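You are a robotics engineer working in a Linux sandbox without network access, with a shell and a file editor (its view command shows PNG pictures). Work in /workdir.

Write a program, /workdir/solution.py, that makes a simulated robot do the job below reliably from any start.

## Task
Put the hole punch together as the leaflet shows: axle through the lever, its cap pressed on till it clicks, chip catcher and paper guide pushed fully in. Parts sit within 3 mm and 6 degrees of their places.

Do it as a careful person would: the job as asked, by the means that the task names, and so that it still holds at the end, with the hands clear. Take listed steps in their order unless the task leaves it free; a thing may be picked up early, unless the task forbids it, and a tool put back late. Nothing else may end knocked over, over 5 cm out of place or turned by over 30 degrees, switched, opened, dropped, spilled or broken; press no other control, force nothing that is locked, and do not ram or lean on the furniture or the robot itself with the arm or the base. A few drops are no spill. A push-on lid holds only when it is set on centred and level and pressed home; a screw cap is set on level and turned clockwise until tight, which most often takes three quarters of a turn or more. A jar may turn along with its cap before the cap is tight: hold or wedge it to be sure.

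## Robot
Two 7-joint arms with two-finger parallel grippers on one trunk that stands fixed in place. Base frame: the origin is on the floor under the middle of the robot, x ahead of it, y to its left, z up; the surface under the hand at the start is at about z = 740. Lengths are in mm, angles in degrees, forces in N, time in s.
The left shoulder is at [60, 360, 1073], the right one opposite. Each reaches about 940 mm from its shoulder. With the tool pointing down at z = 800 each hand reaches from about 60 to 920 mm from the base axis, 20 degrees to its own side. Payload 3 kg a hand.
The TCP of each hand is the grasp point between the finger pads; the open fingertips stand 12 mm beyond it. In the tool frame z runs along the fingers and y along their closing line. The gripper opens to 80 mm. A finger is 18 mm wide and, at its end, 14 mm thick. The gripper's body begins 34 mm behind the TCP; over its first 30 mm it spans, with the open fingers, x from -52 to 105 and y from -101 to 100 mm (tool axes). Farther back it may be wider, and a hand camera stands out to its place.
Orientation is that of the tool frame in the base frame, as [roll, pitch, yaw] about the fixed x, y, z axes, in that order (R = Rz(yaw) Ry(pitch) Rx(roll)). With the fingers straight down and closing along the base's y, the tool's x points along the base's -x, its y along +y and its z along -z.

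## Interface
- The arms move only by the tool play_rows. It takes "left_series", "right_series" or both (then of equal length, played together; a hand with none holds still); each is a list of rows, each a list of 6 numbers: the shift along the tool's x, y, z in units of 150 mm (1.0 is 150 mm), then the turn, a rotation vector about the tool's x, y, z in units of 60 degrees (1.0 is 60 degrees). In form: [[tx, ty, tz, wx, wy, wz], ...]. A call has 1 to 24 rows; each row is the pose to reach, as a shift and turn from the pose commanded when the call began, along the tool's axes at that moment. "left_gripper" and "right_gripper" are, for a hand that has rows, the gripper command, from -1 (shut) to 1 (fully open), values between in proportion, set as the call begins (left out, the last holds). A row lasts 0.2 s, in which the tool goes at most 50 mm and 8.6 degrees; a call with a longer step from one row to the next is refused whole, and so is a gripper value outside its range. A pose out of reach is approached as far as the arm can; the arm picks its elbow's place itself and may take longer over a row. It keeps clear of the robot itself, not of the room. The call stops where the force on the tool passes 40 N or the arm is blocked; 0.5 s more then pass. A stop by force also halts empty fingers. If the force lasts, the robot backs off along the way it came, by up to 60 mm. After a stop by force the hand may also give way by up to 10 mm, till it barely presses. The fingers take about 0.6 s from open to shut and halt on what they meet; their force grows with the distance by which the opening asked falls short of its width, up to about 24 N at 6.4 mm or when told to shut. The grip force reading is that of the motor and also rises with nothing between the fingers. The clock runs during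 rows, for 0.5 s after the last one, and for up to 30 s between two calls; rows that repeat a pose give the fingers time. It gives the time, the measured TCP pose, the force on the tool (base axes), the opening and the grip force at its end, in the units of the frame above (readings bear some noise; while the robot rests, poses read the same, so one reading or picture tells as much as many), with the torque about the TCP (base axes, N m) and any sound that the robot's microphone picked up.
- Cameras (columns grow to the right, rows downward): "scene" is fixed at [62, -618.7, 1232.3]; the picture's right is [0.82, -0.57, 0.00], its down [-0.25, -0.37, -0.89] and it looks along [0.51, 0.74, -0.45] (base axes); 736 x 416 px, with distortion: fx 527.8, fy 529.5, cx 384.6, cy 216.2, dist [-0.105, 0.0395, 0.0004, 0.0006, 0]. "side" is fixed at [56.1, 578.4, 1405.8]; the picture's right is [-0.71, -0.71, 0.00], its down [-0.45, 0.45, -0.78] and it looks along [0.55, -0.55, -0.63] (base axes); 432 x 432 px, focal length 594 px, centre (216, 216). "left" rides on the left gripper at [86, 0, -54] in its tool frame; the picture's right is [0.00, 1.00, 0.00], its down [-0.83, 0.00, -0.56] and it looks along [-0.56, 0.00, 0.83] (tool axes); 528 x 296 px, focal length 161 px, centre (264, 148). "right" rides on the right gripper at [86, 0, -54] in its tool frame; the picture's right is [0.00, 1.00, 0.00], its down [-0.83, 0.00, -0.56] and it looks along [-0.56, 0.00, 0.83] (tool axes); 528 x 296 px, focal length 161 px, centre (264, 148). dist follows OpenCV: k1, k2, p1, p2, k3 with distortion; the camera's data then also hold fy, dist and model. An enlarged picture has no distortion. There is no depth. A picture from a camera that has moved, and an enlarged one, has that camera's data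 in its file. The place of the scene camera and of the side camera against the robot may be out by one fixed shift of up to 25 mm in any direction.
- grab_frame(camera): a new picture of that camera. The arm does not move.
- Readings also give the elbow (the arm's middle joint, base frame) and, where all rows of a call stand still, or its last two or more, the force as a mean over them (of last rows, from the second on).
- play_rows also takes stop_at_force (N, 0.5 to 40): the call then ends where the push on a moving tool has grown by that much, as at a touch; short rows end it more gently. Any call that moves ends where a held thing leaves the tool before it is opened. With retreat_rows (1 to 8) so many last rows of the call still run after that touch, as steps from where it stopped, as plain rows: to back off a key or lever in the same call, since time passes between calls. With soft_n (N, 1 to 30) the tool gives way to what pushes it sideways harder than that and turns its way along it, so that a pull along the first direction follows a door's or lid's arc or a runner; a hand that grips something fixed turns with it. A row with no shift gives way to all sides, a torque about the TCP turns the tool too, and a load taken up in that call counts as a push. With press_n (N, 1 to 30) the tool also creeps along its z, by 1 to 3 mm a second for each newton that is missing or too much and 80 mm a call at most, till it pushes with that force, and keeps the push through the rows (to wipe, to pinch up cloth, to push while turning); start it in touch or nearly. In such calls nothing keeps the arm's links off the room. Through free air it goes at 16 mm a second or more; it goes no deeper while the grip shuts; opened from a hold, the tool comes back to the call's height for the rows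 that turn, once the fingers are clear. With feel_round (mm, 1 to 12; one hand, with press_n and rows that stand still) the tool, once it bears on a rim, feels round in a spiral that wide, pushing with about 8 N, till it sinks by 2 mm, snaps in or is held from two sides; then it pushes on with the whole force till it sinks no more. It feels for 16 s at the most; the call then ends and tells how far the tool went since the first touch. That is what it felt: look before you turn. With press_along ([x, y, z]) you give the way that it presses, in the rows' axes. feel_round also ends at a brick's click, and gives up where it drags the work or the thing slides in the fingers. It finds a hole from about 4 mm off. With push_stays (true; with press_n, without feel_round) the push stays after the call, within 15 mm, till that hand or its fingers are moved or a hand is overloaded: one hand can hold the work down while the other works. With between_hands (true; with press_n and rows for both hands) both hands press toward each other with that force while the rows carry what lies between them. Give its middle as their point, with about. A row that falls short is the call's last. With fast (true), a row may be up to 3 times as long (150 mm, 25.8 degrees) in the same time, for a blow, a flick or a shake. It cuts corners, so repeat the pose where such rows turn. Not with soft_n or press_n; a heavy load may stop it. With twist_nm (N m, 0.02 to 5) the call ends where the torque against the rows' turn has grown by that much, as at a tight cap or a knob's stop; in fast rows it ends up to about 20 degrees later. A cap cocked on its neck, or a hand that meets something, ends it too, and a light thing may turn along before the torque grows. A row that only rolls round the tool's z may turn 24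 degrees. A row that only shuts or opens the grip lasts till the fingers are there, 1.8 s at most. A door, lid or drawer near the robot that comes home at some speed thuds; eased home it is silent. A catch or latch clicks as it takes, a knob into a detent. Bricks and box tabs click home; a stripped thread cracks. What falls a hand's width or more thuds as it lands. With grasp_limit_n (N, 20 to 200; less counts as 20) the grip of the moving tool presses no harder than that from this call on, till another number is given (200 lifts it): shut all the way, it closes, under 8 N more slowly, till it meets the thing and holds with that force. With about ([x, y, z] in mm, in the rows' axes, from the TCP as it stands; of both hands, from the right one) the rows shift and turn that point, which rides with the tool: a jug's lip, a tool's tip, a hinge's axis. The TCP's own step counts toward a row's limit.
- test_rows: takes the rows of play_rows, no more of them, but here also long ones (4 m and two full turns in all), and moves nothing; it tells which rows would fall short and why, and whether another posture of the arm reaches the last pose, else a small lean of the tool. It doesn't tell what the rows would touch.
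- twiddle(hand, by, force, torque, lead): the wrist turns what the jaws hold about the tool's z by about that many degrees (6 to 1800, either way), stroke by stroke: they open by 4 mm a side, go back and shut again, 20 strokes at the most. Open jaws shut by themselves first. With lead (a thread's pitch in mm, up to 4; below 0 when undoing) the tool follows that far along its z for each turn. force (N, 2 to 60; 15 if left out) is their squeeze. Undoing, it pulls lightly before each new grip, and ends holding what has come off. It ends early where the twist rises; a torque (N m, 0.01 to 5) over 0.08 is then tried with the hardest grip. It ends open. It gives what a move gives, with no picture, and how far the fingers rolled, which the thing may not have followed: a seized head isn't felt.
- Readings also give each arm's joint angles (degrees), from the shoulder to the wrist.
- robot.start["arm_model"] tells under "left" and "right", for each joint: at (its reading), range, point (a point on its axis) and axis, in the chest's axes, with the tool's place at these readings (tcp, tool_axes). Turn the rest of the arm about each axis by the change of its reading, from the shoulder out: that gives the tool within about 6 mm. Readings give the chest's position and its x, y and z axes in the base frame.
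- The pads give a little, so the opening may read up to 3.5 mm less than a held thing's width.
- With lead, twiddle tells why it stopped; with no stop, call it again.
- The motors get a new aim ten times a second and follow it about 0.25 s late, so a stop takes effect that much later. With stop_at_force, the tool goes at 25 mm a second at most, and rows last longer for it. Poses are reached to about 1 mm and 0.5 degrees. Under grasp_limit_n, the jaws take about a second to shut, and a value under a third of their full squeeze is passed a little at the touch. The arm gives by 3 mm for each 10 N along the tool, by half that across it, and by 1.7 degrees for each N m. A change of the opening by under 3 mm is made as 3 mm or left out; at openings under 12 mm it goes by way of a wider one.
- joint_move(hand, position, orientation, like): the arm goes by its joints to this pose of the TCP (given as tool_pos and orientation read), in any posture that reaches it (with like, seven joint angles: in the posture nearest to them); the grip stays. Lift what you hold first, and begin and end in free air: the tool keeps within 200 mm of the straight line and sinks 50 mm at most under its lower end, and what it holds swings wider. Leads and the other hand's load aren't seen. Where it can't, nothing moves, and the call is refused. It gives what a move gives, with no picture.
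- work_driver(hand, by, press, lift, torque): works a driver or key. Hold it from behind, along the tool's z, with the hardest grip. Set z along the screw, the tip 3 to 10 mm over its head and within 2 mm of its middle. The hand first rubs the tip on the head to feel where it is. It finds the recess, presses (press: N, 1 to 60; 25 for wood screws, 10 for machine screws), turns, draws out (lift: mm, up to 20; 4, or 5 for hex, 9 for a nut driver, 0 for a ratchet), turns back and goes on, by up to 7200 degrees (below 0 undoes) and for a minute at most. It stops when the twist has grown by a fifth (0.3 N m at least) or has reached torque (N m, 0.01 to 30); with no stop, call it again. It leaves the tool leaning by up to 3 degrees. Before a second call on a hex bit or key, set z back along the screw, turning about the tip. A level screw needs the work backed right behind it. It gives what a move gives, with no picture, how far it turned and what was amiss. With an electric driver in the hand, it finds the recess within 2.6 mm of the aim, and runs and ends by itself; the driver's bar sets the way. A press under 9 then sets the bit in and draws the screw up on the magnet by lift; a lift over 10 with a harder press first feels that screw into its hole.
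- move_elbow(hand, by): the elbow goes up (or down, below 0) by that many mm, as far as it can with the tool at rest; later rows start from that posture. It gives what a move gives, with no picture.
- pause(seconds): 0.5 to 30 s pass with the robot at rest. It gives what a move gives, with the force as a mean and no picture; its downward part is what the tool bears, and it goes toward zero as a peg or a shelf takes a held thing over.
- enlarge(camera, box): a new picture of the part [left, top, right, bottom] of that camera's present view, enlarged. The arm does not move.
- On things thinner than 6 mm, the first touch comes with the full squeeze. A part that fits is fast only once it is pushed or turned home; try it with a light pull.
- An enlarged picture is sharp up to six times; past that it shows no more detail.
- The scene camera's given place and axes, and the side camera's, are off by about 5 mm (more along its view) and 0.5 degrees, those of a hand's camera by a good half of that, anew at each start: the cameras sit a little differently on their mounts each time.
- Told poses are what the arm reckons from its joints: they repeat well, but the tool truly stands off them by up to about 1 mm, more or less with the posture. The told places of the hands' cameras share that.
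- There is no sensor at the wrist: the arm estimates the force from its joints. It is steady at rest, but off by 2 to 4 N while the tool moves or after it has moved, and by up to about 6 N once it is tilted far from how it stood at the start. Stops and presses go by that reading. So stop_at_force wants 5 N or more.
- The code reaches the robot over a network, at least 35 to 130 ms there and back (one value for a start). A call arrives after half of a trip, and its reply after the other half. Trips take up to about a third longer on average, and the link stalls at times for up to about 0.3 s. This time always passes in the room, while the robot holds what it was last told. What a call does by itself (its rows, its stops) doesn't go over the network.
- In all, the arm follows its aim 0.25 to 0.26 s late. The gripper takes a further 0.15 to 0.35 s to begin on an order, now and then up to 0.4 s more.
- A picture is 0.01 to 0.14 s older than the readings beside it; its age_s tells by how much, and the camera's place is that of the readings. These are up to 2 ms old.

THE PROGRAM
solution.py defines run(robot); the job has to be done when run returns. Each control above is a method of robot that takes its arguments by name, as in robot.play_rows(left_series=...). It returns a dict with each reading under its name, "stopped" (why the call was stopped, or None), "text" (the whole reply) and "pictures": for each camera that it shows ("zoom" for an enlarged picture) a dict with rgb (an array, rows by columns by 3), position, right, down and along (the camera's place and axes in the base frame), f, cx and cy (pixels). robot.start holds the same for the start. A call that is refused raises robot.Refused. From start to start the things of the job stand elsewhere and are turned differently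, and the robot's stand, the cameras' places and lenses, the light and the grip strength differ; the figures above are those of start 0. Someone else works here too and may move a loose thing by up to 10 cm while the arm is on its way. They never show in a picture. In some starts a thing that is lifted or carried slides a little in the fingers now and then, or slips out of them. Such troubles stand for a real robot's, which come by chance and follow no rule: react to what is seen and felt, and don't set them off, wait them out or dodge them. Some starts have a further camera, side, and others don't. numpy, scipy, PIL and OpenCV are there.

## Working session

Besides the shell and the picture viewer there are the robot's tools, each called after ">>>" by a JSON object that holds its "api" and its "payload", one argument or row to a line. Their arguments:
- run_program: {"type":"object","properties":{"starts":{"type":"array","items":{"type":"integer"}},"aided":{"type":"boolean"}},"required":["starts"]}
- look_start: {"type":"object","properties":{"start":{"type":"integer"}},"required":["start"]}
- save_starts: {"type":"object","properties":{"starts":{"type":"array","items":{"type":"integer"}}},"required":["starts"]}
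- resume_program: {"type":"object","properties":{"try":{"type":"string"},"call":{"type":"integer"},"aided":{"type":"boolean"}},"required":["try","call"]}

Start 0 reads:
t: 0.0
left_tool_pos: [651.6, 206.7, 1031.4]
left_orientation: [-180.0, 0.0, -180.0]
left_force: [0.0, 0.0, 0.0]
left_ft_torque: [0.0, 0.0, 0.0]
left_gripper_width: 80.1
left_finger_force: 0.0
left_joint angles: [9.7, 12.9, 5.2, 107.7, -1.4, 59.4, 15.4]
left_elbow: [207.2, 327.1, 1362.9]
right_tool_pos: [471.9, -243.8, 1061.7]
right_orientation: [-179.9, 0.0, -179.8]
right_force: [0.0, 0.0, 0.0]
right_ft_torque: [0.0, 0.0, 0.0]
right_gripper_width: 80.1
right_finger_force: 0.1
right_joint angles: [8.8, -20.2, 6.6, 141.4, 2.6, 58.8, 13.5]
right_elbow: [26.9, -354.9, 1397.9]
chest position: [0.2, 0.1, 1073.1]
chest axes: [[1.0, 0.0004, 0.0], [-0.0004, 1.0, 0.0], [0.0, 0.0, 1.0]]
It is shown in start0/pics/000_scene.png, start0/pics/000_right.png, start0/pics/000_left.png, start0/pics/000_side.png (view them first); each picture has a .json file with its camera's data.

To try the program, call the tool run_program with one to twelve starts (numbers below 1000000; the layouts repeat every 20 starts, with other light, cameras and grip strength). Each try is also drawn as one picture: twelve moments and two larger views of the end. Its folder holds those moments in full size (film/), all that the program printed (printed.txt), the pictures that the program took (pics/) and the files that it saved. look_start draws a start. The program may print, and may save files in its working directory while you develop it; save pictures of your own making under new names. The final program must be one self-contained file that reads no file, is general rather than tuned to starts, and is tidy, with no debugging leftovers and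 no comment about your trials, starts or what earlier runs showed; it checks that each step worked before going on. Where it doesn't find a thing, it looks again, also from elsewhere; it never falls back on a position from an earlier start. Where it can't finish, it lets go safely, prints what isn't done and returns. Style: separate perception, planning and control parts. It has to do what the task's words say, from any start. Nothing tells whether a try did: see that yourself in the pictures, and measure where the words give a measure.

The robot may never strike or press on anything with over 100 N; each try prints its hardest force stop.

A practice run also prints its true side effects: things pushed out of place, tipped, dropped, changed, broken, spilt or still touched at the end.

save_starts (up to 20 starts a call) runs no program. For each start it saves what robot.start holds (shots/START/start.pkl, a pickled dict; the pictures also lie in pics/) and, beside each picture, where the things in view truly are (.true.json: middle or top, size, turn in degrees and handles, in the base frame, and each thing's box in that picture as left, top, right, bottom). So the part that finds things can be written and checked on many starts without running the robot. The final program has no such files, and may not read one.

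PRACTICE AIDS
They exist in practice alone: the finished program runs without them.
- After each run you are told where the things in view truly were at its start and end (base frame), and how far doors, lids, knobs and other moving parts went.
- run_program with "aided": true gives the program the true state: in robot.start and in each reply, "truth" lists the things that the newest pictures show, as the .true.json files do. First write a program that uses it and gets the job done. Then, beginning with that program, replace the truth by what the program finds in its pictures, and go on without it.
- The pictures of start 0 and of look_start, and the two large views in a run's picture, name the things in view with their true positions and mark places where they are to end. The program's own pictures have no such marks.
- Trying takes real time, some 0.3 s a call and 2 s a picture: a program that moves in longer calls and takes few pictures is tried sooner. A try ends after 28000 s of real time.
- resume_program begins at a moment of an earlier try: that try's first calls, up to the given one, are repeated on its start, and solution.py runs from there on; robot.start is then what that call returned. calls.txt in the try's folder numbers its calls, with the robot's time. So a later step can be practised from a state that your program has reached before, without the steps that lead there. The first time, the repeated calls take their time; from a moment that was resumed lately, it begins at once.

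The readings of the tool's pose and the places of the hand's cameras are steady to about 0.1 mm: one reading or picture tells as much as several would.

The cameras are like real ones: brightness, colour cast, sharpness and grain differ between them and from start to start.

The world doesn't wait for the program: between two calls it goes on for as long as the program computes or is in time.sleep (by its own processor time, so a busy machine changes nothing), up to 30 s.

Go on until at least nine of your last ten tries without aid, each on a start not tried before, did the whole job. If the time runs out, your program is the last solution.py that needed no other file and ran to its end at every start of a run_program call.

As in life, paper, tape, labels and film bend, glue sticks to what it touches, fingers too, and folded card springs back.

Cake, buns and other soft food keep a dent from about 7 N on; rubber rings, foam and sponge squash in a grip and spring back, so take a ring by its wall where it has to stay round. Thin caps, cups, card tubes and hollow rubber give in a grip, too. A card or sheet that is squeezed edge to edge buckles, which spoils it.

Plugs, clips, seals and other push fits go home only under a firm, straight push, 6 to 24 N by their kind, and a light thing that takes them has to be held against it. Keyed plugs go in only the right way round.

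```bash
cd /workdir; ls -laR . | head -50; cat start0/pics/*.json; nproc; free -g; python3 -V
```

```text
.:
total 16
drwxr-xr-x  4 agent agent 4096 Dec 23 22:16 .
drwxr-xr-x 22 root  root  4096 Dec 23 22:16 ..
drwxr-xr-x  2 agent agent 4096 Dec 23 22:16 pics
drwxr-xr-x  3 agent agent 4096 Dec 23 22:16 start0

./pics:
total 8
drwxr-xr-x 2 agent agent 4096 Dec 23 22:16 .
drwxr-xr-x 4 agent agent 4096 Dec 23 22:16 ..

./start0:
total 12
drwxr-xr-x 3 agent agent 4096 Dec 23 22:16 .
drwxr-xr-x 4 agent agent 4096 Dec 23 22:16 ..
drwxr-xr-x 2 agent agent 4096 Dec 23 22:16 pics

./start0/pics:
total 1164
drwxr-xr-x 2 agent agent   4096 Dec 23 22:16 .
drwxr-xr-x 3 agent agent   4096 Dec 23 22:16 ..
-rw-r--r-- 1 agent agent    194 Jan  1  1970 000_left.json
-rw-r--r-- 1 agent agent 213171 Jan  1  1970 000_left.png
-rw-r--r-- 1 agent agent    195 Jan  1  1970 000_right.json
-rw-r--r-- 1 agent agent 221646 Jan  1  1970 000_right.png
-rw-r--r-- 1 agent agent    270 Jan  1  1970 000_scene.json
-rw-r--r-- 1 agent agent 444029 Jan  1  1970 000_scene.png
-rw-r--r-- 1 agent agent    196 Jan  1  1970 000_side.json
-rw-r--r-- 1 agent agent 276432 Jan  1  1970 000_side.png
{"position": [565.5, 207.4, 1085.2], "right": [-0.0006, 1.0, -0.0004], "down": [0.8273, 0.0007, 0.5618], "along": [0.5618, 0.0001, -0.8273], "f": 161.0, "cx": 264.0, "cy": 148.0, "age_s": 0.029}{"position": [384.5, -243.8, 1116.0], "right": [-0.0039, 1.0, -0.0025], "down": [0.8273, 0.0047, 0.5617], "along": [0.5617, 0.0001, -0.8273], "f": 161.0, "cx": 264.0, "cy": 148.0, "age_s": 0.021}{"position": [62.0, -618.7, 1232.3], "right": [0.823, -0.568, 0.0], "down": [-0.2543, -0.3684, -0.8942], "along": [0.5079, 0.736, -0.4476], "f": 527.8, "cx": 384.6, "cy": 216.2, "fy": 529.5, "dist": [-0.105, 0.0395, 0.0004, 0.0006, 0], "model":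 "radial", "age_s": 0.039}{"position": [56.1, 578.4, 1405.8], "right": [-0.7083, -0.7059, 0.0], "down": [-0.4456, 0.4471, -0.7756], "along": [0.5475, -0.5493, -0.6313], "f": 593.5, "cx": 216.0, "cy": 216.0, "age_s": 0.023}2
               total        used        free      shared  buff/cache   available
Mem:               3           0           3           0           0           3
Swap:              0           0           0
Python 3.13.15
```

View /workdir/start0/pics/000_scene.png

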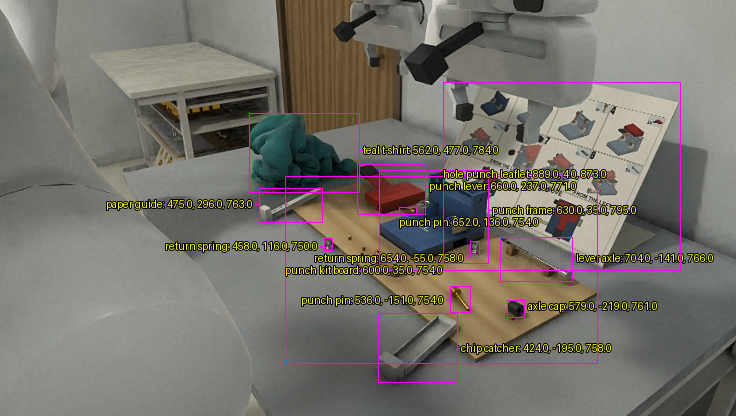

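View /workdir/start0/pics/000_side.png

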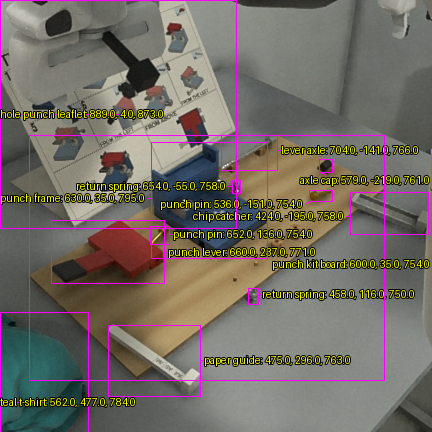

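View /workdir/start0/pics/000_left.png

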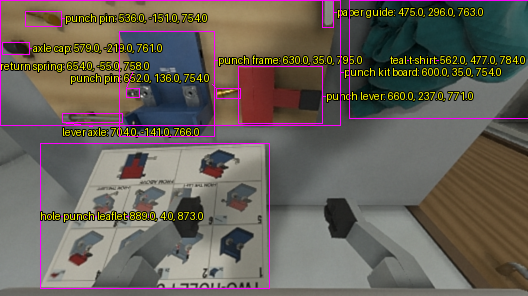

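View /workdir/start0/pics/000_right.png

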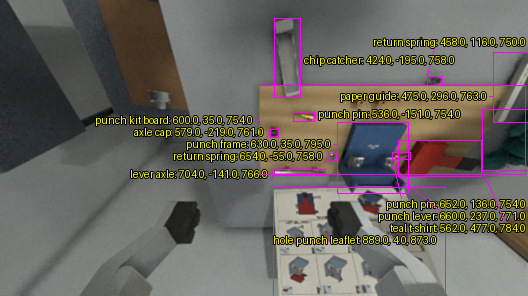

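>>> {"api": "save_starts", "payload": {
  "starts": [0,1,2,3,4,5,6,7,8,9,10,11,12,13,14,15,16,17,18,19]
}}

```text
shots/0: start.pkl, pics/000_scene.true.json, pics/000_right.true.json, pics/000_left.true.json, pics/000_side.true.json
shots/1: start.pkl, pics/000_scene.true.json, pics/000_right.true.json, pics/000_left.true.json, pics/000_side.true.json
shots/2: start.pkl, pics/000_scene.true.json, pics/000_right.true.json, pics/000_left.true.json, pics/000_side.true.json
shots/3: start.pkl, pics/000_scene.true.json, pics/000_right.true.json, pics/000_left.true.json, pics/000_side.true.json
shots/4: start.pkl, pics/000_scene.true.json, pics/000_right.true.json, pics/000_left.true.json, pics/000_side.true.json
shots/5: start.pkl, pics/000_scene.true.json, pics/000_right.true.json, pics/000_left.true.json, pics/000_side.true.json
shots/6: start.pkl, pics/000_scene.true.json, pics/000_right.true.json, pics/000_left.true.json, pics/000_side.true.json
shots/7: start.pkl, pics/000_scene.true.json, pics/000_right.true.json, pics/000_left.true.json, pics/000_side.true.json
shots/8: start.pkl, pics/000_scene.true.json, pics/000_right.true.json, pics/000_left.true.json, pics/000_side.true.json
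shots/9: start.pkl, pics/000_scene.true.json, pics/000_right.true.json, pics/000_left.true.json, pics/000_side.true.json
shots/10: start.pkl, pics/000_scene.true.json, pics/000_right.true.json, pics/000_left.true.json, pics/000_side.true.json
shots/11: start.pkl, pics/000_scene.true.json, pics/000_right.true.json, pics/000_left.true.json, pics/000_side.true.json
shots/12: start.pkl, pics/000_scene.true.json, pics/000_right.true.json, pics/000_left.true.json, pics/000_side.true.json
shots/13: start.pkl, pics/000_scene.true.json, pics/000_right.true.json, pics/000_left.true.json, pics/000_side.true.json
shots/14: start.pkl, pics/000_scene.true.json, pics/000_right.true.json, pics/000_left.true.json, pics/000_side.true.json
shots/15: start.pkl, pics/000_scene.true.json, pics/000_right.true.json, pics/000_left.true.json, pics/000_side.true.json
shots/16: start.pkl, pics/000_scene.true.json, pics/000_right.true.json, pics/000_left.true.json, pics/000_side.true.json
shots/17: start.pkl, pics/000_scene.true.json, pics/000_right.true.json, pics/000_left.true.json, pics/000_side.true.json
shots/18: start.pkl, pics/000_scene.true.json, pics/000_right.true.json, pics/000_left.true.json, pics/000_side.true.json
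shots/19: start.pkl, pics/000_scene.true.json, pics/000_right.true.json, pics/000_left.true.json, pics/000_side.true.json
```

>>> {"api": "look_start", "payload": {
  "start": 1
}}

```text
t: 0.0
left_tool_pos: [491.5, 156.9, 1050.7]
left_orientation: [180.0, -0.1, 180.0]
left_force: [0.0, 0.0, 0.0]
left_ft_torque: [0.0, 0.0, 0.0]
left_gripper_width: 80.0
left_finger_force: 0.2
left_joint angles: [18.8, -10.7, 6.2, 133.9, 1.4, 56.9, 24.1]
left_elbow: [78.2, 345.1, 1399.0]
right_tool_pos: [562.0, -230.1, 1077.8]
right_orientation: [179.9, 0.2, -179.8]
right_force: [0.0, 0.0, 0.0]
right_ft_torque: [0.0, 0.0, 0.0]
right_gripper_width: 80.0
right_finger_force: 0.2
right_joint angles: [9.3, -5.3, 5.0, 123.8, 0.6, 61.4, 13.9]
right_elbow: [111.0, -344.0, 1394.9]
chest position: [-0.0, -0.1, 1073.1]
chest axes: [[1.0, 0.0004, 0.0], [-0.0004, 1.0, 0.0], [0.0, 0.0, 1.0]]
pictures: runs/002_start1/pics/000_scene.png, runs/002_start1/pics/000_right.png, runs/002_start1/pics/000_left.png, runs/002_start1/pics/000_side.png
```

```bash
cd /workdir; cat shots/0/pics/000_scene.true.json | python3 -m json.tool | head -300; python3 -c "
import pickle
d=pickle.load(open('shots/0/start.pkl','rb'))
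for k,v in d.items():
    if k=='pictures':
        for c,p in v.items():
            print(c,{a:(b if a!='rgb' else b.shape) for a,b in p.items()})
    else: print(k,repr(v))
"; pip list 2>/dev/null
```

```text
{
    "time_s": 0.0,
    "things": [
        {
            "name": "return spring",
            "centre": [
                458.0,
                116.0,
                750.0
            ],
            "size": [
                14.0,
                14.0,
                20.0
            ],
            "yaw": 160.0,
            "tilt": 0,
            "foot_top_z": [
                740.0,
                760.0
            ],
            "box": [
                324,
                238,
                332,
                250
            ]
        },
        {
            "name": "punch pin",
            "centre": [
                652.0,
                136.0,
                754.0
            ],
            "size": [
                16.0,
                16.0,
                48.0
            ],
            "yaw": 15.0,
            "tilt": 82,
            "foot_top_z": [
                740.0,
                768.0
            ],
            "box": [
                399,
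                207,
                416,
                214
            ]
        },
        {
            "name": "return spring",
            "centre": [
                654.0,
                -55.0,
                758.0
            ],
            "size": [
                14.0,
                14.0,
                20.0
            ],
            "yaw": 86.0,
            "tilt": 0,
            "foot_top_z": [
                748.0,
                768.0
            ],
            "box": [
                470,
                241,
                479,
                255
            ]
        },
        {
            "name": "punch pin",
            "centre": [
                536.0,
                -151.0,
                754.0
            ],
            "size": [
                16.0,
                16.0,
                48.0
            ],
            "yaw": 166.0,
            "tilt": 82,
            "foot_top_z": [
                741.0,
                766.0
            ],
            "box": [
                450,
                286,
                470,
                312
            ]
        },
        {
            "name": "punch lever",
            "centre": [
                660.0,
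                237.0,
                771.0
            ],
            "size": [
                108.0,
                153.0,
                45.0
            ],
            "yaw": -180.0,
            "tilt": 0,
            "foot_top_z": [
                748.0,
                793.0
            ],
            "box": [
                357,
                164,
                425,
                214
            ]
        },
        {
            "name": "lever axle",
            "centre": [
                704.0,
                -141.0,
                766.0
            ],
            "size": [
                18.0,
                18.0,
                147.0
            ],
            "yaw": -180.0,
            "tilt": 90,
            "foot_top_z": [
                755.0,
                777.0
            ],
            "box": [
                500,
                237,
                572,
                281
            ]
        },
        {
            "name": "chip catcher",
            "centre": [
                424.0,
                -195.0,
                758.0
            ],
            "size": [
                131.0,
                31.0,
                26.0
            ],
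            "yaw": -166.0,
            "tilt": 4,
            "foot_top_z": [
                740.0,
                776.0
            ],
            "box": [
                378,
                313,
                457,
                382
            ]
        },
        {
            "name": "paper guide",
            "centre": [
                475.0,
                296.0,
                763.0
            ],
            "size": [
                144.0,
                22.0,
                28.0
            ],
            "yaw": 10.0,
            "tilt": 7,
            "foot_top_z": [
                740.0,
                786.0
            ],
            "box": [
                259,
                188,
                322,
                222
            ]
        },
        {
            "name": "axle cap",
            "centre": [
                579.0,
                -219.0,
                761.0
            ],
            "size": [
                18.0,
                18.0,
                18.0
            ],
            "yaw": 146.0,
            "tilt": 96,
            "foot_top_z": [
                750.0,
                772.0
            ],
            "box": [
                507,
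                300,
                524,
                317
            ]
        },
        {
            "name": "punch frame",
            "centre": [
                630.0,
                35.0,
                795.0
            ],
            "size": [
                122.0,
                150.0,
                94.0
            ],
            "yaw": -90.0,
            "tilt": 0,
            "foot_top_z": [
                748.0,
                842.0
            ],
            "box": [
                379,
                170,
                488,
                263
            ]
        },
        {
            "name": "punch kit board",
            "centre": [
                600.0,
                35.0,
                754.0
            ],
            "size": [
                580.0,
                260.0,
                28.0
            ],
            "yaw": -90.0,
            "tilt": 0,
            "foot_top_z": [
                740.0,
                768.0
            ],
            "box": [
                285,
                176,
                597,
                363
            ]
        },
        {
            "name": "hole punch leaflet",
            "centre": [
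                889.0,
                4.0,
                873.0
            ],
            "size": [
                420.0,
                193.0,
                265.0
            ],
            "yaw": -87.0,
            "tilt": 0,
            "foot_top_z": [
                740.0,
                1005.0
            ],
            "box": [
                443,
                82,
                680,
stopped None
text 't: 0.0\nleft_tool_pos: [651.6, 206.7, 1031.4]\nleft_orientation: [-180.0, 0.0, -180.0]\nleft_force: [0.0, 0.0, 0.0]\nleft_ft_torque: [0.0, 0.0, 0.0]\nleft_gripper_width: 80.1\nleft_finger_force: 0.0\nleft_joint angles: [9.7, 12.9, 5.2, 107.7, -1.4, 59.4, 15.4]\nleft_elbow: [207.2, 327.1, 1362.9]\nright_tool_pos: [471.9, -243.8, 1061.7]\nright_orientation: [-179.9, 0.0, -179.8]\nright_force: [0.0, 0.0, 0.0]\nright_ft_torque: [0.0, 0.0, 0.0]\nright_gripper_width: 80.1\nright_finger_force: 0.1\nright_joint angles: [8.8, -20.2, 6.6, 141.4, 2.6, 58.8, 13.5]\nright_elbow: [26.9, -354.9, 1397.9]\nchest position: [0.2, 0.1, 1073.1]\nchest axes: [[1.0, 0.0004, 0.0], [-0.0004, 1.0, 0.0], [0.0, 0.0, 1.0]]'
t 0.0
left_tool_pos [651.6, 206.7, 1031.4]
left_orientation [-180.0, 0.0, -180.0]
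left_force [0.0, 0.0, 0.0]
left_ft_torque [0.0, 0.0, 0.0]
left_gripper_width 80.1
left_finger_force 0.0
left_joint angles [9.7, 12.9, 5.2, 107.7, -1.4, 59.4, 15.4]
left_elbow [207.2, 327.1, 1362.9]
right_tool_pos [471.9, -243.8, 1061.7]
right_orientation [-179.9, 0.0, -179.8]
right_force [0.0, 0.0, 0.0]
right_ft_torque [0.0, 0.0, 0.0]
right_gripper_width 80.1
right_finger_force 0.1
right_joint angles [8.8, -20.2, 6.6, 141.4, 2.6, 58.8, 13.5]
right_elbow [26.9, -354.9, 1397.9]
chest position [0.2, 0.1, 1073.1]
chest axes [[1.0, 0.0004, 0.0], [-0.0004, 1.0, 0.0], [0.0, 0.0, 1.0]]
scene {'position': array([  62. , -618.7, 1232.3]), 'right': array([ 0.823, -0.568,  0.   ]), 'down': array([-0.2543, -0.3684, -0.8942]), 'along': array([ 0.5079,  0.736 , -0.4476]), 'f': 527.8, 'cx': 384.6, 'cy': 216.2, 'fy': 529.5, 'dist': array([-0.105 ,  0.0395,  0.0004,  0.0006,  0.    ]), 'model': 'radial', 'age_s': 0.039, 'rgb': (416, 736, 3)}
right {'position': array([ 384.5, -243.8, 1116. ]), 'right': array([-0.0039,  1.    , -0.0025]), 'down': array([0.8273, 0.0047, 0.5617]), 'along': array([ 5.617e-01,  1.000e-04, -8.273e-01]), 'f': 161.0, 'cx': 264.0, 'cy': 148.0, 'age_s': 0.021, 'rgb': (296, 528, 3)}
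left {'position': array([ 565.5,  207.4, 1085.2]), 'right': array([-6.e-04,  1.e+00, -4.e-04]), 'down': array([8.273e-01, 7.000e-04, 5.618e-01]), 'along': array([ 5.618e-01,  1.000e-04, -8.273e-01]), 'f': 161.0, 'cx': 264.0, 'cy': 148.0, 'age_s': 0.029, 'rgb': (296, 528, 3)}
side {'position': array([  56.1,  578.4, 1405.8]), 'right': array([-0.7083, -0.7059,  0.    ]), 'down': array([-0.4456,  0.4471, -0.7756]), 'along': array([ 0.5475, -0.5493, -0.6313]), 'f': 593.5, 'cx': 216.0, 'cy': 216.0, 'age_s': 0.023, 'rgb': (432, 432, 3)}
arm_model {'left': {'at': [9.71, 12.92, 5.17, 107.69, -1.35, 59.45, 15.42], 'range': [[-164.0, 164.0], [-99.0, 99.0], [-164.0, 164.0], [6.0, 174.0], [-164.0, 164.0], [-33.0, 179.0], [-209.0, 119.0]], 'point': [[60.0, 360.0, 0.0], [60.0, 360.0, 0.0], [129.7, 348.1, 308.0], [207.3, 327.2, 289.6], [567.0, 229.9, 165.5], [567.0, 229.9, 165.5], [651.9, 206.5, 58.5]], 'axis': [[0.0, 0.0, -1.0], [0.1686, 0.9857, 0.0], [-0.2204, 0.0377, -0.9747], [0.2546, 0.9668, -0.0202], [-0.8301, 0.2292, 0.5083], [0.2662, 0.9639, 0.0001], [-0.0001, -0.0001, 1.0]], 'slides': [False, False, False, False, False, False, False], 'tcp': [651.9, 206.5, -41.5], 'tool_axes': [[-1.0, 0.0003, -0.0001], [0.0003, 1.0, 0.0001], [0.0001, 0.0001, -1.0]]}, 'right': {'at': [8.77, -20.2, 6.65, 141.37, 2.57, 58.77, 13.52], 'range': [[-164.0, 164.0], [-99.0, 99.0], [-164.0, 164.0], [6.0, 174.0], [-164.0, 164.0], [-33.0, 179.0], [-209.0, 119.0]], 'point': [[60.0, -360.0, 0.0], [60.0, -360.0, 0.0], [-47.8, -376.6, 296.6], [26.7, -355.5, 324.9], [386.4, -264.4, 196.0], [386.4, -264.4, 196.0], [471.9, -243.8, 88.9]], 'axis': [[0.0, 0.0, 1.0], [-0.1524, 0.9883, 0.0], [-0.3412, -0.0526, 0.9385], [-0.2588, 0.9651, -0.04], [0.8307, 0.2012, -0.5191], [-0.2364, 0.9717, -0.0017], [-0.0004, -0.0018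, -1.0]], 'slides': [False, False, False, False, False, False, False], 'tcp': [471.8, -243.9, -11.1], 'tool_axes': [[-1.0, -0.0027, 0.0004], [-0.0027, 1.0, -0.0018], [-0.0004, -0.0018, -1.0]]}}
```

View /workdir/runs/002_start1/pics/000_scene.png

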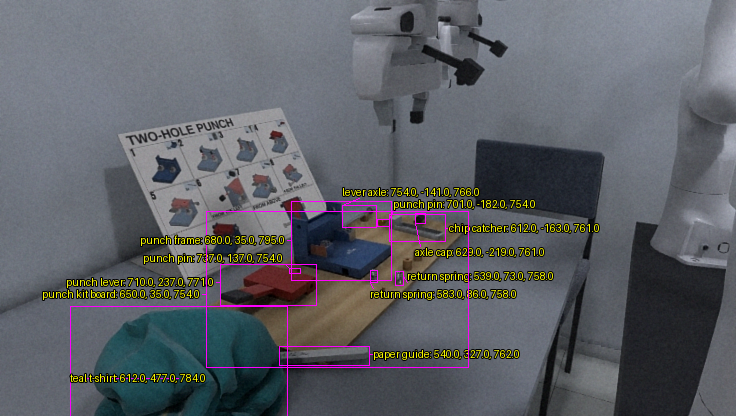

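```bash
cd /workdir; cat > dump.py <<'E'
import json,glob,pickle,numpy as np
for s in range(20):
    d=pickle.load(open(f'shots/{s}/start.pkl','rb'))
    print('==',s,{c:(p['rgb'].shape[:2],np.round(p['position']).tolist(),p['f']) for c,p in d['pictures'].items()}, d['chest position'])
    seen={}
    for f in glob.glob(f'shots/{s}/pics/*.true.json'):
        j=json.load(open(f))
        for t in j['things']:
            seen[(t['name'],tuple(t['centre']))]=t
    for k in sorted(seen):
        t=seen[k]
        print('  ',t['name'],[int(x) for x in t['centre']],[int(x) for x in t['size']] if t['name'] not in('return spring','punch pin') or s==0 else '',int(t['yaw']),t['tilt'],{a:b for a,b in t.items() if a not in('name','centre','size','yaw','tilt','box','foot_top_z')} or '')
E
python3 dump.py | head -130; python3 -c "
import json;j=json.load(open('/workdir/shots/0/pics/000_scene.true.json'));print(j.keys()); print({k:v for k,v in j.items() if k!='things'})"; python3 -c "import cv2,scipy,numpy;print(cv2.__version__,scipy.__version__,numpy.__version__)"; python3 -c "import matplotlib"; python3 -c "import torch"; which gcc g++ cc
```

```text
== 0 {'scene': ((416, 736), [62.0, -619.0, 1232.0], 527.8), 'right': ((296, 528), [384.0, -244.0, 1116.0], 161.0), 'left': ((296, 528), [566.0, 207.0, 1085.0], 161.0), 'side': ((432, 432), [56.0, 578.0, 1406.0], 593.5)} [0.2, 0.1, 1073.1]
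   axle cap [579, -219, 761] [18, 18, 18] 146 96 
   chip catcher [424, -195, 758] [131, 31, 26] -166 4 
   hole punch leaflet [889, 4, 873] [420, 193, 265] -87 0 
   lever axle [704, -141, 766] [18, 18, 147] -180 90 
   paper guide [475, 296, 763] [144, 22, 28] 10 7 
   punch frame [630, 35, 795] [122, 150, 94] -90 0 
   punch kit board [600, 35, 754] [580, 260, 28] -90 0 
   punch lever [660, 237, 771] [108, 153, 45] -180 0 
   punch pin [536, -151, 754] [16, 16, 48] 166 82 
   punch pin [652, 136, 754] [16, 16, 48] 15 82 
   return spring [458, 116, 750] [14, 14, 20] 160 0 
   return spring [654, -55, 758] [14, 14, 20] 86 0 
dict_keys(['time_s', 'things'])
{'time_s': 0.0}
4.12.0 1.16.1 2.3.5Traceback (most recent call last):
  File "/workdir/dump.py", line 12, in <module>
    print('  ',t['name'],[int(x) for x in t['centre']],[int(x) for x in t['size']] if t['name'] not in('return spring','punch pin') or s==0 else '',int(t['yaw']),t['tilt'],{a:b for a,b in t.items() if a not in('name','centre','size','yaw','tilt','box','foot_top_z')} or '')
                                                                        ~^^^^^^^^
KeyError: 'size'
Traceback (most recent call last):
  File "<string>", line 1, in <module>
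    import matplotlib
ModuleNotFoundError: No module named 'matplotlib'
Traceback (most recent call last):
  File "<string>", line 1, in <module>
    import torch
ModuleNotFoundError: No module named 'torch'
which: no gcc in (/usr/local/sbin:/usr/local/bin:/usr/sbin:/usr/bin:/sbin:/bin)
which: no g++ in (/usr/local/sbin:/usr/local/bin:/usr/sbin:/usr/bin:/sbin:/bin)
which: no cc in (/usr/local/sbin:/usr/local/bin:/usr/sbin:/usr/bin:/sbin:/bin)
```

```bash
cd /workdir; cat > dump.py <<'E'
import json,glob,pickle,numpy as np
for s in range(20):
    d=pickle.load(open(f'shots/{s}/start.pkl','rb'))
    print('==',s,{c:(np.round(p['position']).astype(int).tolist(),p['f']) for c,p in d['pictures'].items() if c in('scene','side')}, d['chest position'])
    seen={}
    for f in glob.glob(f'shots/{s}/pics/*.true.json'):
        j=json.load(open(f))
        for t in j['things']:
            seen[(t['name'],tuple(t.get('centre',t.get('top',()))))]=t
    o=[]
    for k in sorted(seen):
        t=seen[k]
        if 'size' not in t: o.append(str({a:b for a,b in t.items() if a!='box'})); continue
        o.append(f"{t['name'].split()[-1]} {[int(x) for x in t['centre']]} {int(t['yaw'])}/{t['tilt']}".replace(', ',','))
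    print('; '.join(o))
E
python3 dump.py
```

```text
== 0 {'scene': ([62, -619, 1232], 527.8), 'side': ([56, 578, 1406], 593.5)} [0.2, 0.1, 1073.1]
cap [579,-219,761] 146/96; catcher [424,-195,758] -166/4; leaflet [889,4,873] -87/0; axle [704,-141,766] -180/90; guide [475,296,763] 10/7; frame [630,35,795] -90/0; board [600,35,754] -90/0; lever [660,237,771] -180/0; pin [536,-151,754] 166/82; pin [652,136,754] 15/82; spring [458,116,750] 160/0; spring [654,-55,758] 86/0; {'name': 'teal t-shirt', 'centre': [562.0, 477.0, 784.0], 'corners': [[486.0, 540.0, 801.0], [491.0, 387.0, 743.0], [710.0, 413.0, 747.0], [663.0, 562.0, 742.0]], 'top_z': 884.0, 'own_corners': [[570.0, 383.0, 743.0], [544.0, 487.0, 742.0], [691.0, 397.0, 752.0], [503.0, 408.0, 741.0]], 'lies_open': 0.12, 'neck': [594.0, 587.0, 744.0]}
== 1 {'scene': ([212, 749, 1155], 481.0), 'side': ([814, 635, 1455], 505.8)} [-0.0, -0.1, 1073.1]
cap [629,-219,761] 146/96; catcher [612,-163,761] -7/0; axle [754,-141,766] -180/90; guide [540,327,762] -152/11; frame [680,35,795] -90/0; board [650,35,754] -90/0; lever [710,237,771] -180/0; pin [701,-182,754] 180/82; pin [737,137,754] -91/82; spring [539,73,758] 50/0; spring [583,86,758] 28/0; {'name': 'teal t-shirt', 'centre': [612.0, 477.0, 784.0], 'corners': [[537.0, 541.0, 801.0], [541.0, 387.0, 743.0], [760.0, 413.0, 747.0], [713.0, 562.0, 742.0]], 'top_z': 884.0, 'own_corners': [[620.0, 383.0, 743.0], [594.0, 487.0, 742.0], [741.0, 397.0, 752.0], [553.0, 408.0, 741.0]], 'lies_open': 0.12, 'neck': [644.0, 587.0, 744.0]}
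== 2 {'scene': ([153, 765, 1066], 522.8), 'side': ([799, 660, 1379], 555.3)} [-0.1, -0.1, 1073.0]
cap [579,-219,761] 146/96; catcher [464,-140,760] -100/16; leaflet [887,-3,873] -95/0; axle [704,-142,766] -180/90; guide [504,306,762] -28/0; frame [630,35,795] -90/0; board [600,35,754] -90/0; lever [660,236,771] -180/0; pin [435,-23,746] -50/82; pin [463,33,750] -117/96; spring [590,133,758] 90/0; spring [670,130,758] -89/0; {'name': 'teal t-shirt', 'centre': [562.0, 477.0, 784.0], 'corners': [[487.0, 540.0, 801.0], [491.0, 387.0, 743.0], [710.0, 412.0, 747.0], [663.0, 561.0, 742.0]], 'top_z': 884.0, 'own_corners': [[570.0, 383.0, 743.0], [544.0, 487.0, 742.0], [691.0, 396.0, 752.0], [503.0, 408.0, 741.0]], 'lies_open': 0.12, 'neck': [594.0, 587.0, 744.0]}
== 3 {'scene': ([104, -666, 1271], 527.8), 'side': ([313, 560, 1477], 480.1)} [-0.0, 0.0, 1073.0]
cap [679,-269,761] 146/96; catcher [719,-376,753] -25/0; axle [804,-191,766] -180/90; guide [553,252,754] -112/0; frame [730,-15,795] -90/0; board [700,-15,754] -90/0; lever [733,195,760] -38/11; pin [538,-251,746] 46/82; pin [561,152,750] -80/95; spring [556,14,747] -90/90; spring [594,74,758] 41/0; {'name': 'teal t-shirt', 'centre': [662.0, 427.0, 784.0], 'corners': [[586.0, 490.0, 801.0], [591.0, 337.0, 743.0], [810.0, 363.0, 747.0], [763.0, 512.0, 742.0]], 'top_z': 884.0, 'own_corners': [[670.0, 333.0, 743.0], [644.0, 437.0, 742.0], [791.0, 347.0, 752.0], [603.0, 358.0, 741.0]], 'lies_open': 0.12, 'neck': [694.0, 537.0, 744.0]}
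== 4 {'scene': ([61, -686, 1104], 527.8), 'side': ([909, -453, 1558], 500.4)} [-0.0, -0.0, 1072.9]
cap [629,-269,761] 146/96; catcher [503,-265,757] 87/18; leaflet [940,60,873] -89/0; axle [754,-191,766] -180/90; guide [504,187,761] -4/5; frame [680,-15,795] -90/0; board [650,-15,754] -90/0; lever [710,187,771] -180/0; pin [623,-315,750] 3/95; pin [713,-98,754] -105/82; spring [529,-30,758] -38/0; spring [690,87,758] -172/0; {'name': 'teal t-shirt', 'centre': [612.0, 427.0, 784.0], 'corners': [[536.0, 490.0, 801.0], [541.0, 337.0, 743.0], [760.0, 363.0, 747.0], [713.0, 512.0, 742.0]], 'top_z': 884.0, 'own_corners': [[620.0, 333.0, 743.0], [594.0, 437.0, 742.0], [741.0, 347.0, 752.0], [553.0, 358.0, 741.0]], 'lies_open': 0.12, 'neck': [644.0, 537.0, 744.0]}
== 5 {'scene': ([143, 627, 1237], 527.8), 'side': ([54, -506, 1363], 509.6)} [-0.2, 0.1, 1072.8]
cap [579,-219,761] 146/96; catcher [596,-328,753] 52/0; leaflet [897,76,873] -92/0; axle [704,-141,766] -180/90; guide [527,230,762] -105/0; frame [630,35,795] -90/0; board [600,35,754] -90/0; lever [660,262,760] -54/12; pin [580,-91,754] -70/82; pin [663,-138,754] -107/82; spring [653,-210,758] -22/0; spring [741,120,750] 125/0; {'name': 'teal t-shirt', 'centre': [562.0, 477.0, 784.0], 'corners': [[486.0, 540.0, 801.0], [491.0, 387.0, 743.0], [710.0, 413.0, 747.0], [663.0, 562.0, 742.0]], 'top_z': 884.0, 'own_corners': [[570.0, 383.0, 743.0], [544.0, 487.0, 742.0], [691.0, 397.0, 752.0], [503.0, 408.0, 741.0]], 'lies_open': 0.12, 'neck': [594.0, 587.0, 744.0]}
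== 6 {'scene': ([503, -671, 1165], 492.5), 'side': ([807, 791, 1356], 500.1)} [0.1, 0.0, 1073.1]
cap [629,-119,761] 146/96; catcher [465,92,753] -86/0; axle [754,-41,766] -180/90; guide [522,388,762] -151/0; frame [680,135,795] -90/0; board [650,135,754] -90/0; lever [710,337,771] -180/0; pin [515,218,751] 161/69; pin [545,-154,752] 129/74; spring [509,153,750] -175/0; spring [797,128,747] 92/90; {'name': 'teal t-shirt', 'centre': [612.0, 577.0, 784.0], 'corners': [[536.0, 640.0, 801.0], [541.0, 487.0, 743.0], [760.0, 513.0, 747.0], [713.0, 662.0, 742.0]], 'top_z': 884.0, 'own_corners': [[620.0, 483.0, 743.0], [594.0, 587.0, 742.0], [741.0, 497.0, 752.0], [553.0, 508.0, 741.0]], 'lies_open': 0.12, 'neck': [644.0, 687.0, 744.0]}
== 7 {'scene': ([548, -765, 1179], 527.8), 'side': ([941, 600, 1470], 497.1)} [0.0, -0.0, 1072.9]
cap [629,-219,761] 146/96; catcher [444,-18,753] -34/0; axle [754,-142,766] -180/90; guide [560,232,762] -90/0; frame [680,35,795] -90/0; board [650,35,754] -90/0; lever [691,252,771] -51/0; pin [551,76,754] 73/82; pin [612,-149,754] 34/82; spring [503,94,747] 92/90; spring [505,168,747] -90/90; {'name': 'teal t-shirt', 'centre': [612.0, 477.0, 784.0], 'corners': [[537.0, 540.0, 801.0], [541.0, 387.0, 743.0], [760.0, 412.0, 747.0], [713.0, 561.0, 742.0]], 'top_z': 884.0, 'own_corners': [[620.0, 383.0, 743.0], [594.0, 487.0, 742.0], [741.0, 396.0, 752.0], [553.0, 408.0, 741.0]], 'lies_open': 0.12, 'neck': [644.0, 587.0, 744.0]}
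== 8 {'scene': ([40, 843, 1216], 527.8), 'side': ([884, -418, 1477], 515.7)} [-0.0, -0.0, 1073.0]
cap [579,-169,761] 146/96; catcher [374,-21,753] -156/0; leaflet [882,15,873] -86/0; axle [704,-91,766] -180/90; guide [520,398,754] 173/0; frame [630,85,795] -90/0; board [600,85,754] -90/0; lever [660,287,771] -180/0; pin [449,-99,746] -54/82; pin [468,170,751] 75/70; spring [451,234,747] 92/90; spring [660,187,758] -174/0; {'name': 'teal t-shirt', 'centre': [562.0, 527.0, 784.0], 'corners': [[486.0, 590.0, 801.0], [491.0, 437.0, 743.0], [710.0, 463.0, 747.0], [663.0, 612.0, 742.0]], 'top_z': 884.0, 'own_corners': [[570.0, 433.0, 743.0], [544.0, 537.0, 742.0], [691.0, 447.0, 752.0], [503.0, 458.0, 741.0]], 'lies_open': 0.12, 'neck': [594.0, 637.0, 744.0]}
== 9 {'scene': ([93, 790, 1277], 527.8), 'side': ([41, -578, 1387], 593.5)} [0.0, 0.1, 1073.2]
cap [579,-219,761] 146/96; catcher [352,-35,753] 113/0; leaflet [904,-31,873] -87/0; axle [704,-141,766] -180/90; guide [463,282,762] 165/0; frame [630,35,795] -90/0; board [600,35,754] -90/0; lever [647,253,760] -41/11; pin [606,-105,754] 73/82; pin [653,-106,754] 30/82; spring [458,112,750] 8/0; spring [645,134,758] 3/0; {'name': 'teal t-shirt', 'centre': [562.0, 477.0, 784.0], 'corners': [[486.0, 540.0, 801.0], [491.0, 387.0, 743.0], [710.0, 413.0, 747.0], [663.0, 562.0, 742.0]], 'top_z': 884.0, 'own_corners': [[570.0, 383.0, 743.0], [544.0, 487.0, 742.0], [691.0, 397.0, 752.0], [503.0, 408.0, 741.0]], 'lies_open': 0.12, 'neck': [594.0, 587.0, 744.0]}
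== 10 {'scene': ([289, 746, 1231], 520.6), 'side': ([1002, 340, 1557], 492.6)} [0.1, -0.0, 1073.1]
cap [679,-269,761] 146/96; catcher [447,-43,753] -89/0; leaflet [970,-29,873] -89/0; axle [804,-192,766] -180/90; guide [607,228,762] 144/0; frame [730,-15,795] -90/0; board [700,-15,754] -90/0; lever [760,186,771] -180/0; pin [684,-144,754] 57/82; pin [771,-297,754] -100/82; spring [646,142,758] -81/0; spring [721,71,758] 11/0; {'name': 'teal t-shirt', 'centre': [662.0, 427.0, 784.0], 'corners': [[587.0, 490.0, 801.0], [591.0, 337.0, 743.0], [810.0, 362.0, 747.0], [763.0, 511.0, 742.0]], 'top_z': 884.0, 'own_corners': [[670.0, 333.0, 743.0], [644.0, 437.0, 742.0], [791.0, 346.0, 752.0], [603.0, 358.0, 741.0]], 'lies_open': 0.12, 'neck': [694.0, 537.0, 744.0]}
== 11 {'scene': ([232, 729, 1052], 527.8), 'side': ([787, 437, 1545], 488.0)} [0.0, -0.1, 1072.9]
cap [579,-269,761] 146/96; catcher [639,-257,761] 84/0; axle [704,-191,766] -180/90; guide [511,182,762] -169/0; frame [630,-15,795] -90/0; board [600,-15,754] -90/0; lever [680,188,760] -9/11; pin [458,120,746] -5/82; pin [571,-115,754] 78/82; spring [500,24,758] 141/0; spring [510,-23,758] 44/0; {'name': 'teal t-shirt', 'centre': [562.0, 427.0, 784.0], 'corners': [[486.0, 490.0, 801.0], [491.0, 337.0, 743.0], [710.0, 363.0, 747.0], [663.0, 512.0, 742.0]], 'top_z': 884.0, 'own_corners': [[570.0, 333.0, 743.0], [544.0, 437.0, 742.0], [691.0, 347.0, 752.0], [503.0, 358.0, 741.0]], 'lies_open': 0.12, 'neck': [594.0, 537.0, 744.0]}
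== 12 {'scene': ([396, 737, 1194], 527.8), 'side': ([55, -675, 1442], 532.3)} [0.1, 0.1, 1072.9]
cap [579,-319,761] 146/96; catcher [380,-196,753] -89/0; leaflet [894,19,873] -91/0; axle [704,-241,766] -180/90; guide [446,124,759] -58/4; frame [630,-65,795] -90/0; board [600,-65,754] -90/0; lever [632,104,771] 68/0; pin [454,-101,751] 88/69; pin [460,-359,746] 24/82; spring [454,-61,747] 86/90; spring [472,-13,758] 89/0; {'name': 'teal t-shirt', 'centre': [562.0, 377.0, 784.0], 'corners': [[487.0, 440.0, 801.0], [491.0, 287.0, 743.0], [710.0, 313.0, 747.0], [663.0, 462.0, 742.0]], 'top_z': 884.0, 'own_corners': [[570.0, 283.0, 743.0], [544.0, 387.0, 742.0], [691.0, 297.0, 752.0], [503.0, 308.0, 741.0]], 'lies_open': 0.12, 'neck': [594.0, 487.0, 744.0]}
== 13 {'scene': ([223, 770, 1130], 527.8), 'side': ([849, -388, 1611], 490.6)} [0.0, 0.1, 1073.0]
cap [679,-219,761] 146/96; catcher [536,-206,758] -161/5; axle [804,-141,766] -180/90; guide [560,255,760] -108/13; frame [730,35,795] -90/0; board [700,35,754] -90/0; lever [774,226,761] -28/10; pin [569,109,751] -93/97; pin [644,-149,754] -57/82; spring [551,56,747] -92/90; spring [600,94,758] -118/0; {'name': 'teal t-shirt', 'centre': [662.0, 477.0, 784.0], 'corners': [[586.0, 540.0, 801.0], [591.0, 387.0, 743.0], [810.0, 413.0, 747.0], [763.0, 562.0, 742.0]], 'top_z': 884.0, 'own_corners': [[670.0, 383.0, 743.0], [644.0, 487.0, 742.0], [791.0, 397.0, 752.0], [603.0, 408.0, 741.0]], 'lies_open': 0.12, 'neck': [694.0, 587.0, 744.0]}
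== 14 {'scene': ([44, 734, 1072], 527.8), 'side': ([662, -413, 1614], 448.1)} [-0.1, 0.0, 1072.9]
cap [579,-119,761] 146/96; catcher [564,-225,753] 81/0; axle [704,-41,766] -180/90; guide [486,413,762] -172/0; frame [630,135,795] -90/0; board [600,135,754] -90/0; lever [660,337,771] -180/0; pin [500,115,772] -90/0; pin [585,-87,754] -80/82; spring [515,206,758] 39/0; spring [547,285,758] -74/0; {'name': 'teal t-shirt', 'centre': [562.0, 577.0, 784.0], 'corners': [[486.0, 640.0, 801.0], [491.0, 487.0, 743.0], [710.0, 513.0, 747.0], [663.0, 662.0, 742.0]], 'top_z': 884.0, 'own_corners': [[570.0, 483.0, 743.0], [544.0, 587.0, 742.0], [691.0, 497.0, 752.0], [503.0, 508.0, 741.0]], 'lies_open': 0.12, 'neck': [594.0, 687.0, 744.0]}
== 15 {'scene': ([374, 873, 1184], 489.3), 'side': ([209, -557, 1327], 481.5)} [-0.1, -0.0, 1073.0]
cap [579,-119,761] 146/96; catcher [430,3,758] -31/5; axle [704,-42,766] -180/90; guide [453,337,760] 58/6; frame [630,135,795] -90/0; board [600,135,754] -90/0; lever [643,380,760] 92/12; pin [617,-209,746] 175/82; pin [648,219,756] -158/88; spring [541,245,758] 83/0; spring [608,272,758] -78/0; {'name': 'teal t-shirt', 'centre': [562.0, 577.0, 784.0], 'corners': [[487.0, 640.0, 801.0], [491.0, 487.0, 743.0], [710.0, 512.0, 747.0], [663.0, 661.0, 742.0]], 'top_z': 884.0, 'own_corners': [[570.0, 483.0, 743.0], [544.0, 587.0, 742.0], [691.0, 496.0, 752.0], [503.0, 508.0, 741.0]], 'lies_open': 0.12, 'neck': [594.0, 687.0, 744.0]}
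== 16 {'scene': ([356, 803, 1186], 519.7), 'side': ([114, -556, 1360], 530.4)} [-0.0, -0.0, 1073.1]
cap [629,-219,761] 146/96; catcher [533,-277,758] 146/21; axle [754,-141,766] -180/90; guide [533,299,762] 103/0; frame [680,35,795] -90/0; board [650,35,754] -90/0; lever [718,218,771] -21/0; pin [567,159,754] 93/82; pin [661,-149,754] 128/82; spring [577,119,758] 161/0; spring [615,165,758] -81/0; {'name': 'teal t-shirt', 'centre': [612.0, 477.0, 784.0], 'corners': [[536.0, 540.0, 801.0], [541.0, 387.0, 743.0], [760.0, 413.0, 747.0], [713.0, 562.0, 742.0]], 'top_z': 884.0, 'own_corners': [[620.0, 383.0, 743.0], [594.0, 487.0, 742.0], [741.0, 397.0, 752.0], [553.0, 408.0, 741.0]], 'lies_open': 0.12, 'neck': [644.0, 587.0, 744.0]}
== 17 {'scene': ([313, -717, 1091], 515.6), 'side': ([823, 559, 1468], 505.4)} [-0.1, -0.1, 1072.9]
cap [579,-219,761] 146/96; catcher [540,-88,761] -165/0; axle [704,-141,766] -180/90; guide [470,235,762] -43/8; frame [630,35,795] -90/0; board [600,35,754] -90/0; lever [665,208,771] 29/0; pin [480,104,754] 40/81; pin [515,-207,754] 53/82; spring [500,63,758] -90/0; spring [527,93,758] 101/0; {'name': 'teal t-shirt', 'centre': [562.0, 477.0, 784.0], 'corners': [[486.0, 540.0, 801.0], [491.0, 387.0, 743.0], [710.0, 413.0, 747.0], [663.0, 562.0, 742.0]], 'top_z': 884.0, 'own_corners': [[570.0, 383.0, 743.0], [544.0, 487.0, 742.0], [691.0, 397.0, 752.0], [503.0, 408.0, 741.0]], 'lies_open': 0.12, 'neck': [594.0, 587.0, 744.0]}
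== 18 {'scene': ([842, 725, 1053], 527.8), 'side': ([340, 628, 1435], 408.9)} [0.2, 0.1, 1073.0]
cap [629,-269,761] 146/96; catcher [419,-68,753] -71/0; axle [754,-191,766] -180/90; guide [504,271,762] -171/0; frame [680,-15,795] -90/0; board [650,-15,754] -90/0; lever [685,235,760] -93/12; pin [496,-185,746] -61/82; pin [694,76,754] 171/82; spring [601,115,758] -173/0; spring [776,-3,758] 75/0; {'name': 'teal t-shirt', 'centre': [612.0, 427.0, 784.0], 'corners': [[536.0, 490.0, 801.0], [541.0, 337.0, 743.0], [760.0, 363.0, 747.0], [713.0, 512.0, 742.0]], 'top_z': 884.0, 'own_corners': [[620.0, 333.0, 743.0], [594.0, 437.0, 742.0], [741.0, 347.0, 752.0], [553.0, 358.0, 741.0]], 'lies_open': 0.12, 'neck': [644.0, 537.0, 744.0]}
== 19 {'scene': ([290, 759, 1137], 527.8), 'side': ([1007, -340, 1581], 404.0)} [0.1, -0.1, 1073.1]
cap [679,-219,761] 146/96; catcher [536,-272,753] 148/0; axle [804,-141,766] -180/90; guide [592,251,762] 162/0; frame [730,35,795] -90/0; board [700,35,754] -90/0; lever [760,237,771] -180/0; pin [718,-114,754] 111/82; pin [759,-223,754] 20/82; spring [559,72,750] 170/0; spring [668,183,758] 9/0; {'name': 'teal t-shirt', 'centre': [662.0, 477.0, 784.0], 'corners': [[586.0, 540.0, 801.0], [591.0, 387.0, 743.0], [810.0, 413.0, 747.0], [763.0, 562.0, 742.0]], 'top_z': 884.0, 'own_corners': [[670.0, 383.0, 743.0], [644.0, 487.0, 742.0], [791.0, 397.0, 752.0], [603.0, 408.0, 741.0]], 'lies_open': 0.12, 'neck': [694.0, 587.0, 744.0]}
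```

```bash
cd /workdir; ls; cat > solution.py <<'E'
import numpy as np
from scipy.spatial.transform import Rotation as Ro
def run(robot):
    print(robot.start.get('truth'))
    r=robot.enlarge(camera='scene',box=[440,80,690,275])
    print(r['text']); print({k:(v if k!='rgb' else v.shape) for k,v in r['pictures']['zoom'].items()})
    r=robot.joint_move(hand='right',position=[450,-400,1050],orientation=[180,0,180])
    print(r['text'])
    r=robot.joint_move(hand='left',position=[760,5,980],orientation=[180,-20,180])
    print(r['text'])
    r=robot.grab_frame(camera='left')
    print(r['text'])
    r=robot.enlarge(camera='left',box=[132,0,396,148])
    print(r['text']); print({k:(v if k!='rgb' else v.shape) for k,v in r['pictures']['zoom'].items()})
    r=robot.joint_move(hand='left',position=[450,400,1050],orientation=[180,0,180])
    r=robot.enlarge(camera='scene',box=[440,80,690,275])
    r=robot.enlarge(camera='side',box=[0,0,240,240])
    r=robot.enlarge(camera='scene',box=[370,160,500,270])
E
```

```text
dump.py
pics
runs
shots
start0
```

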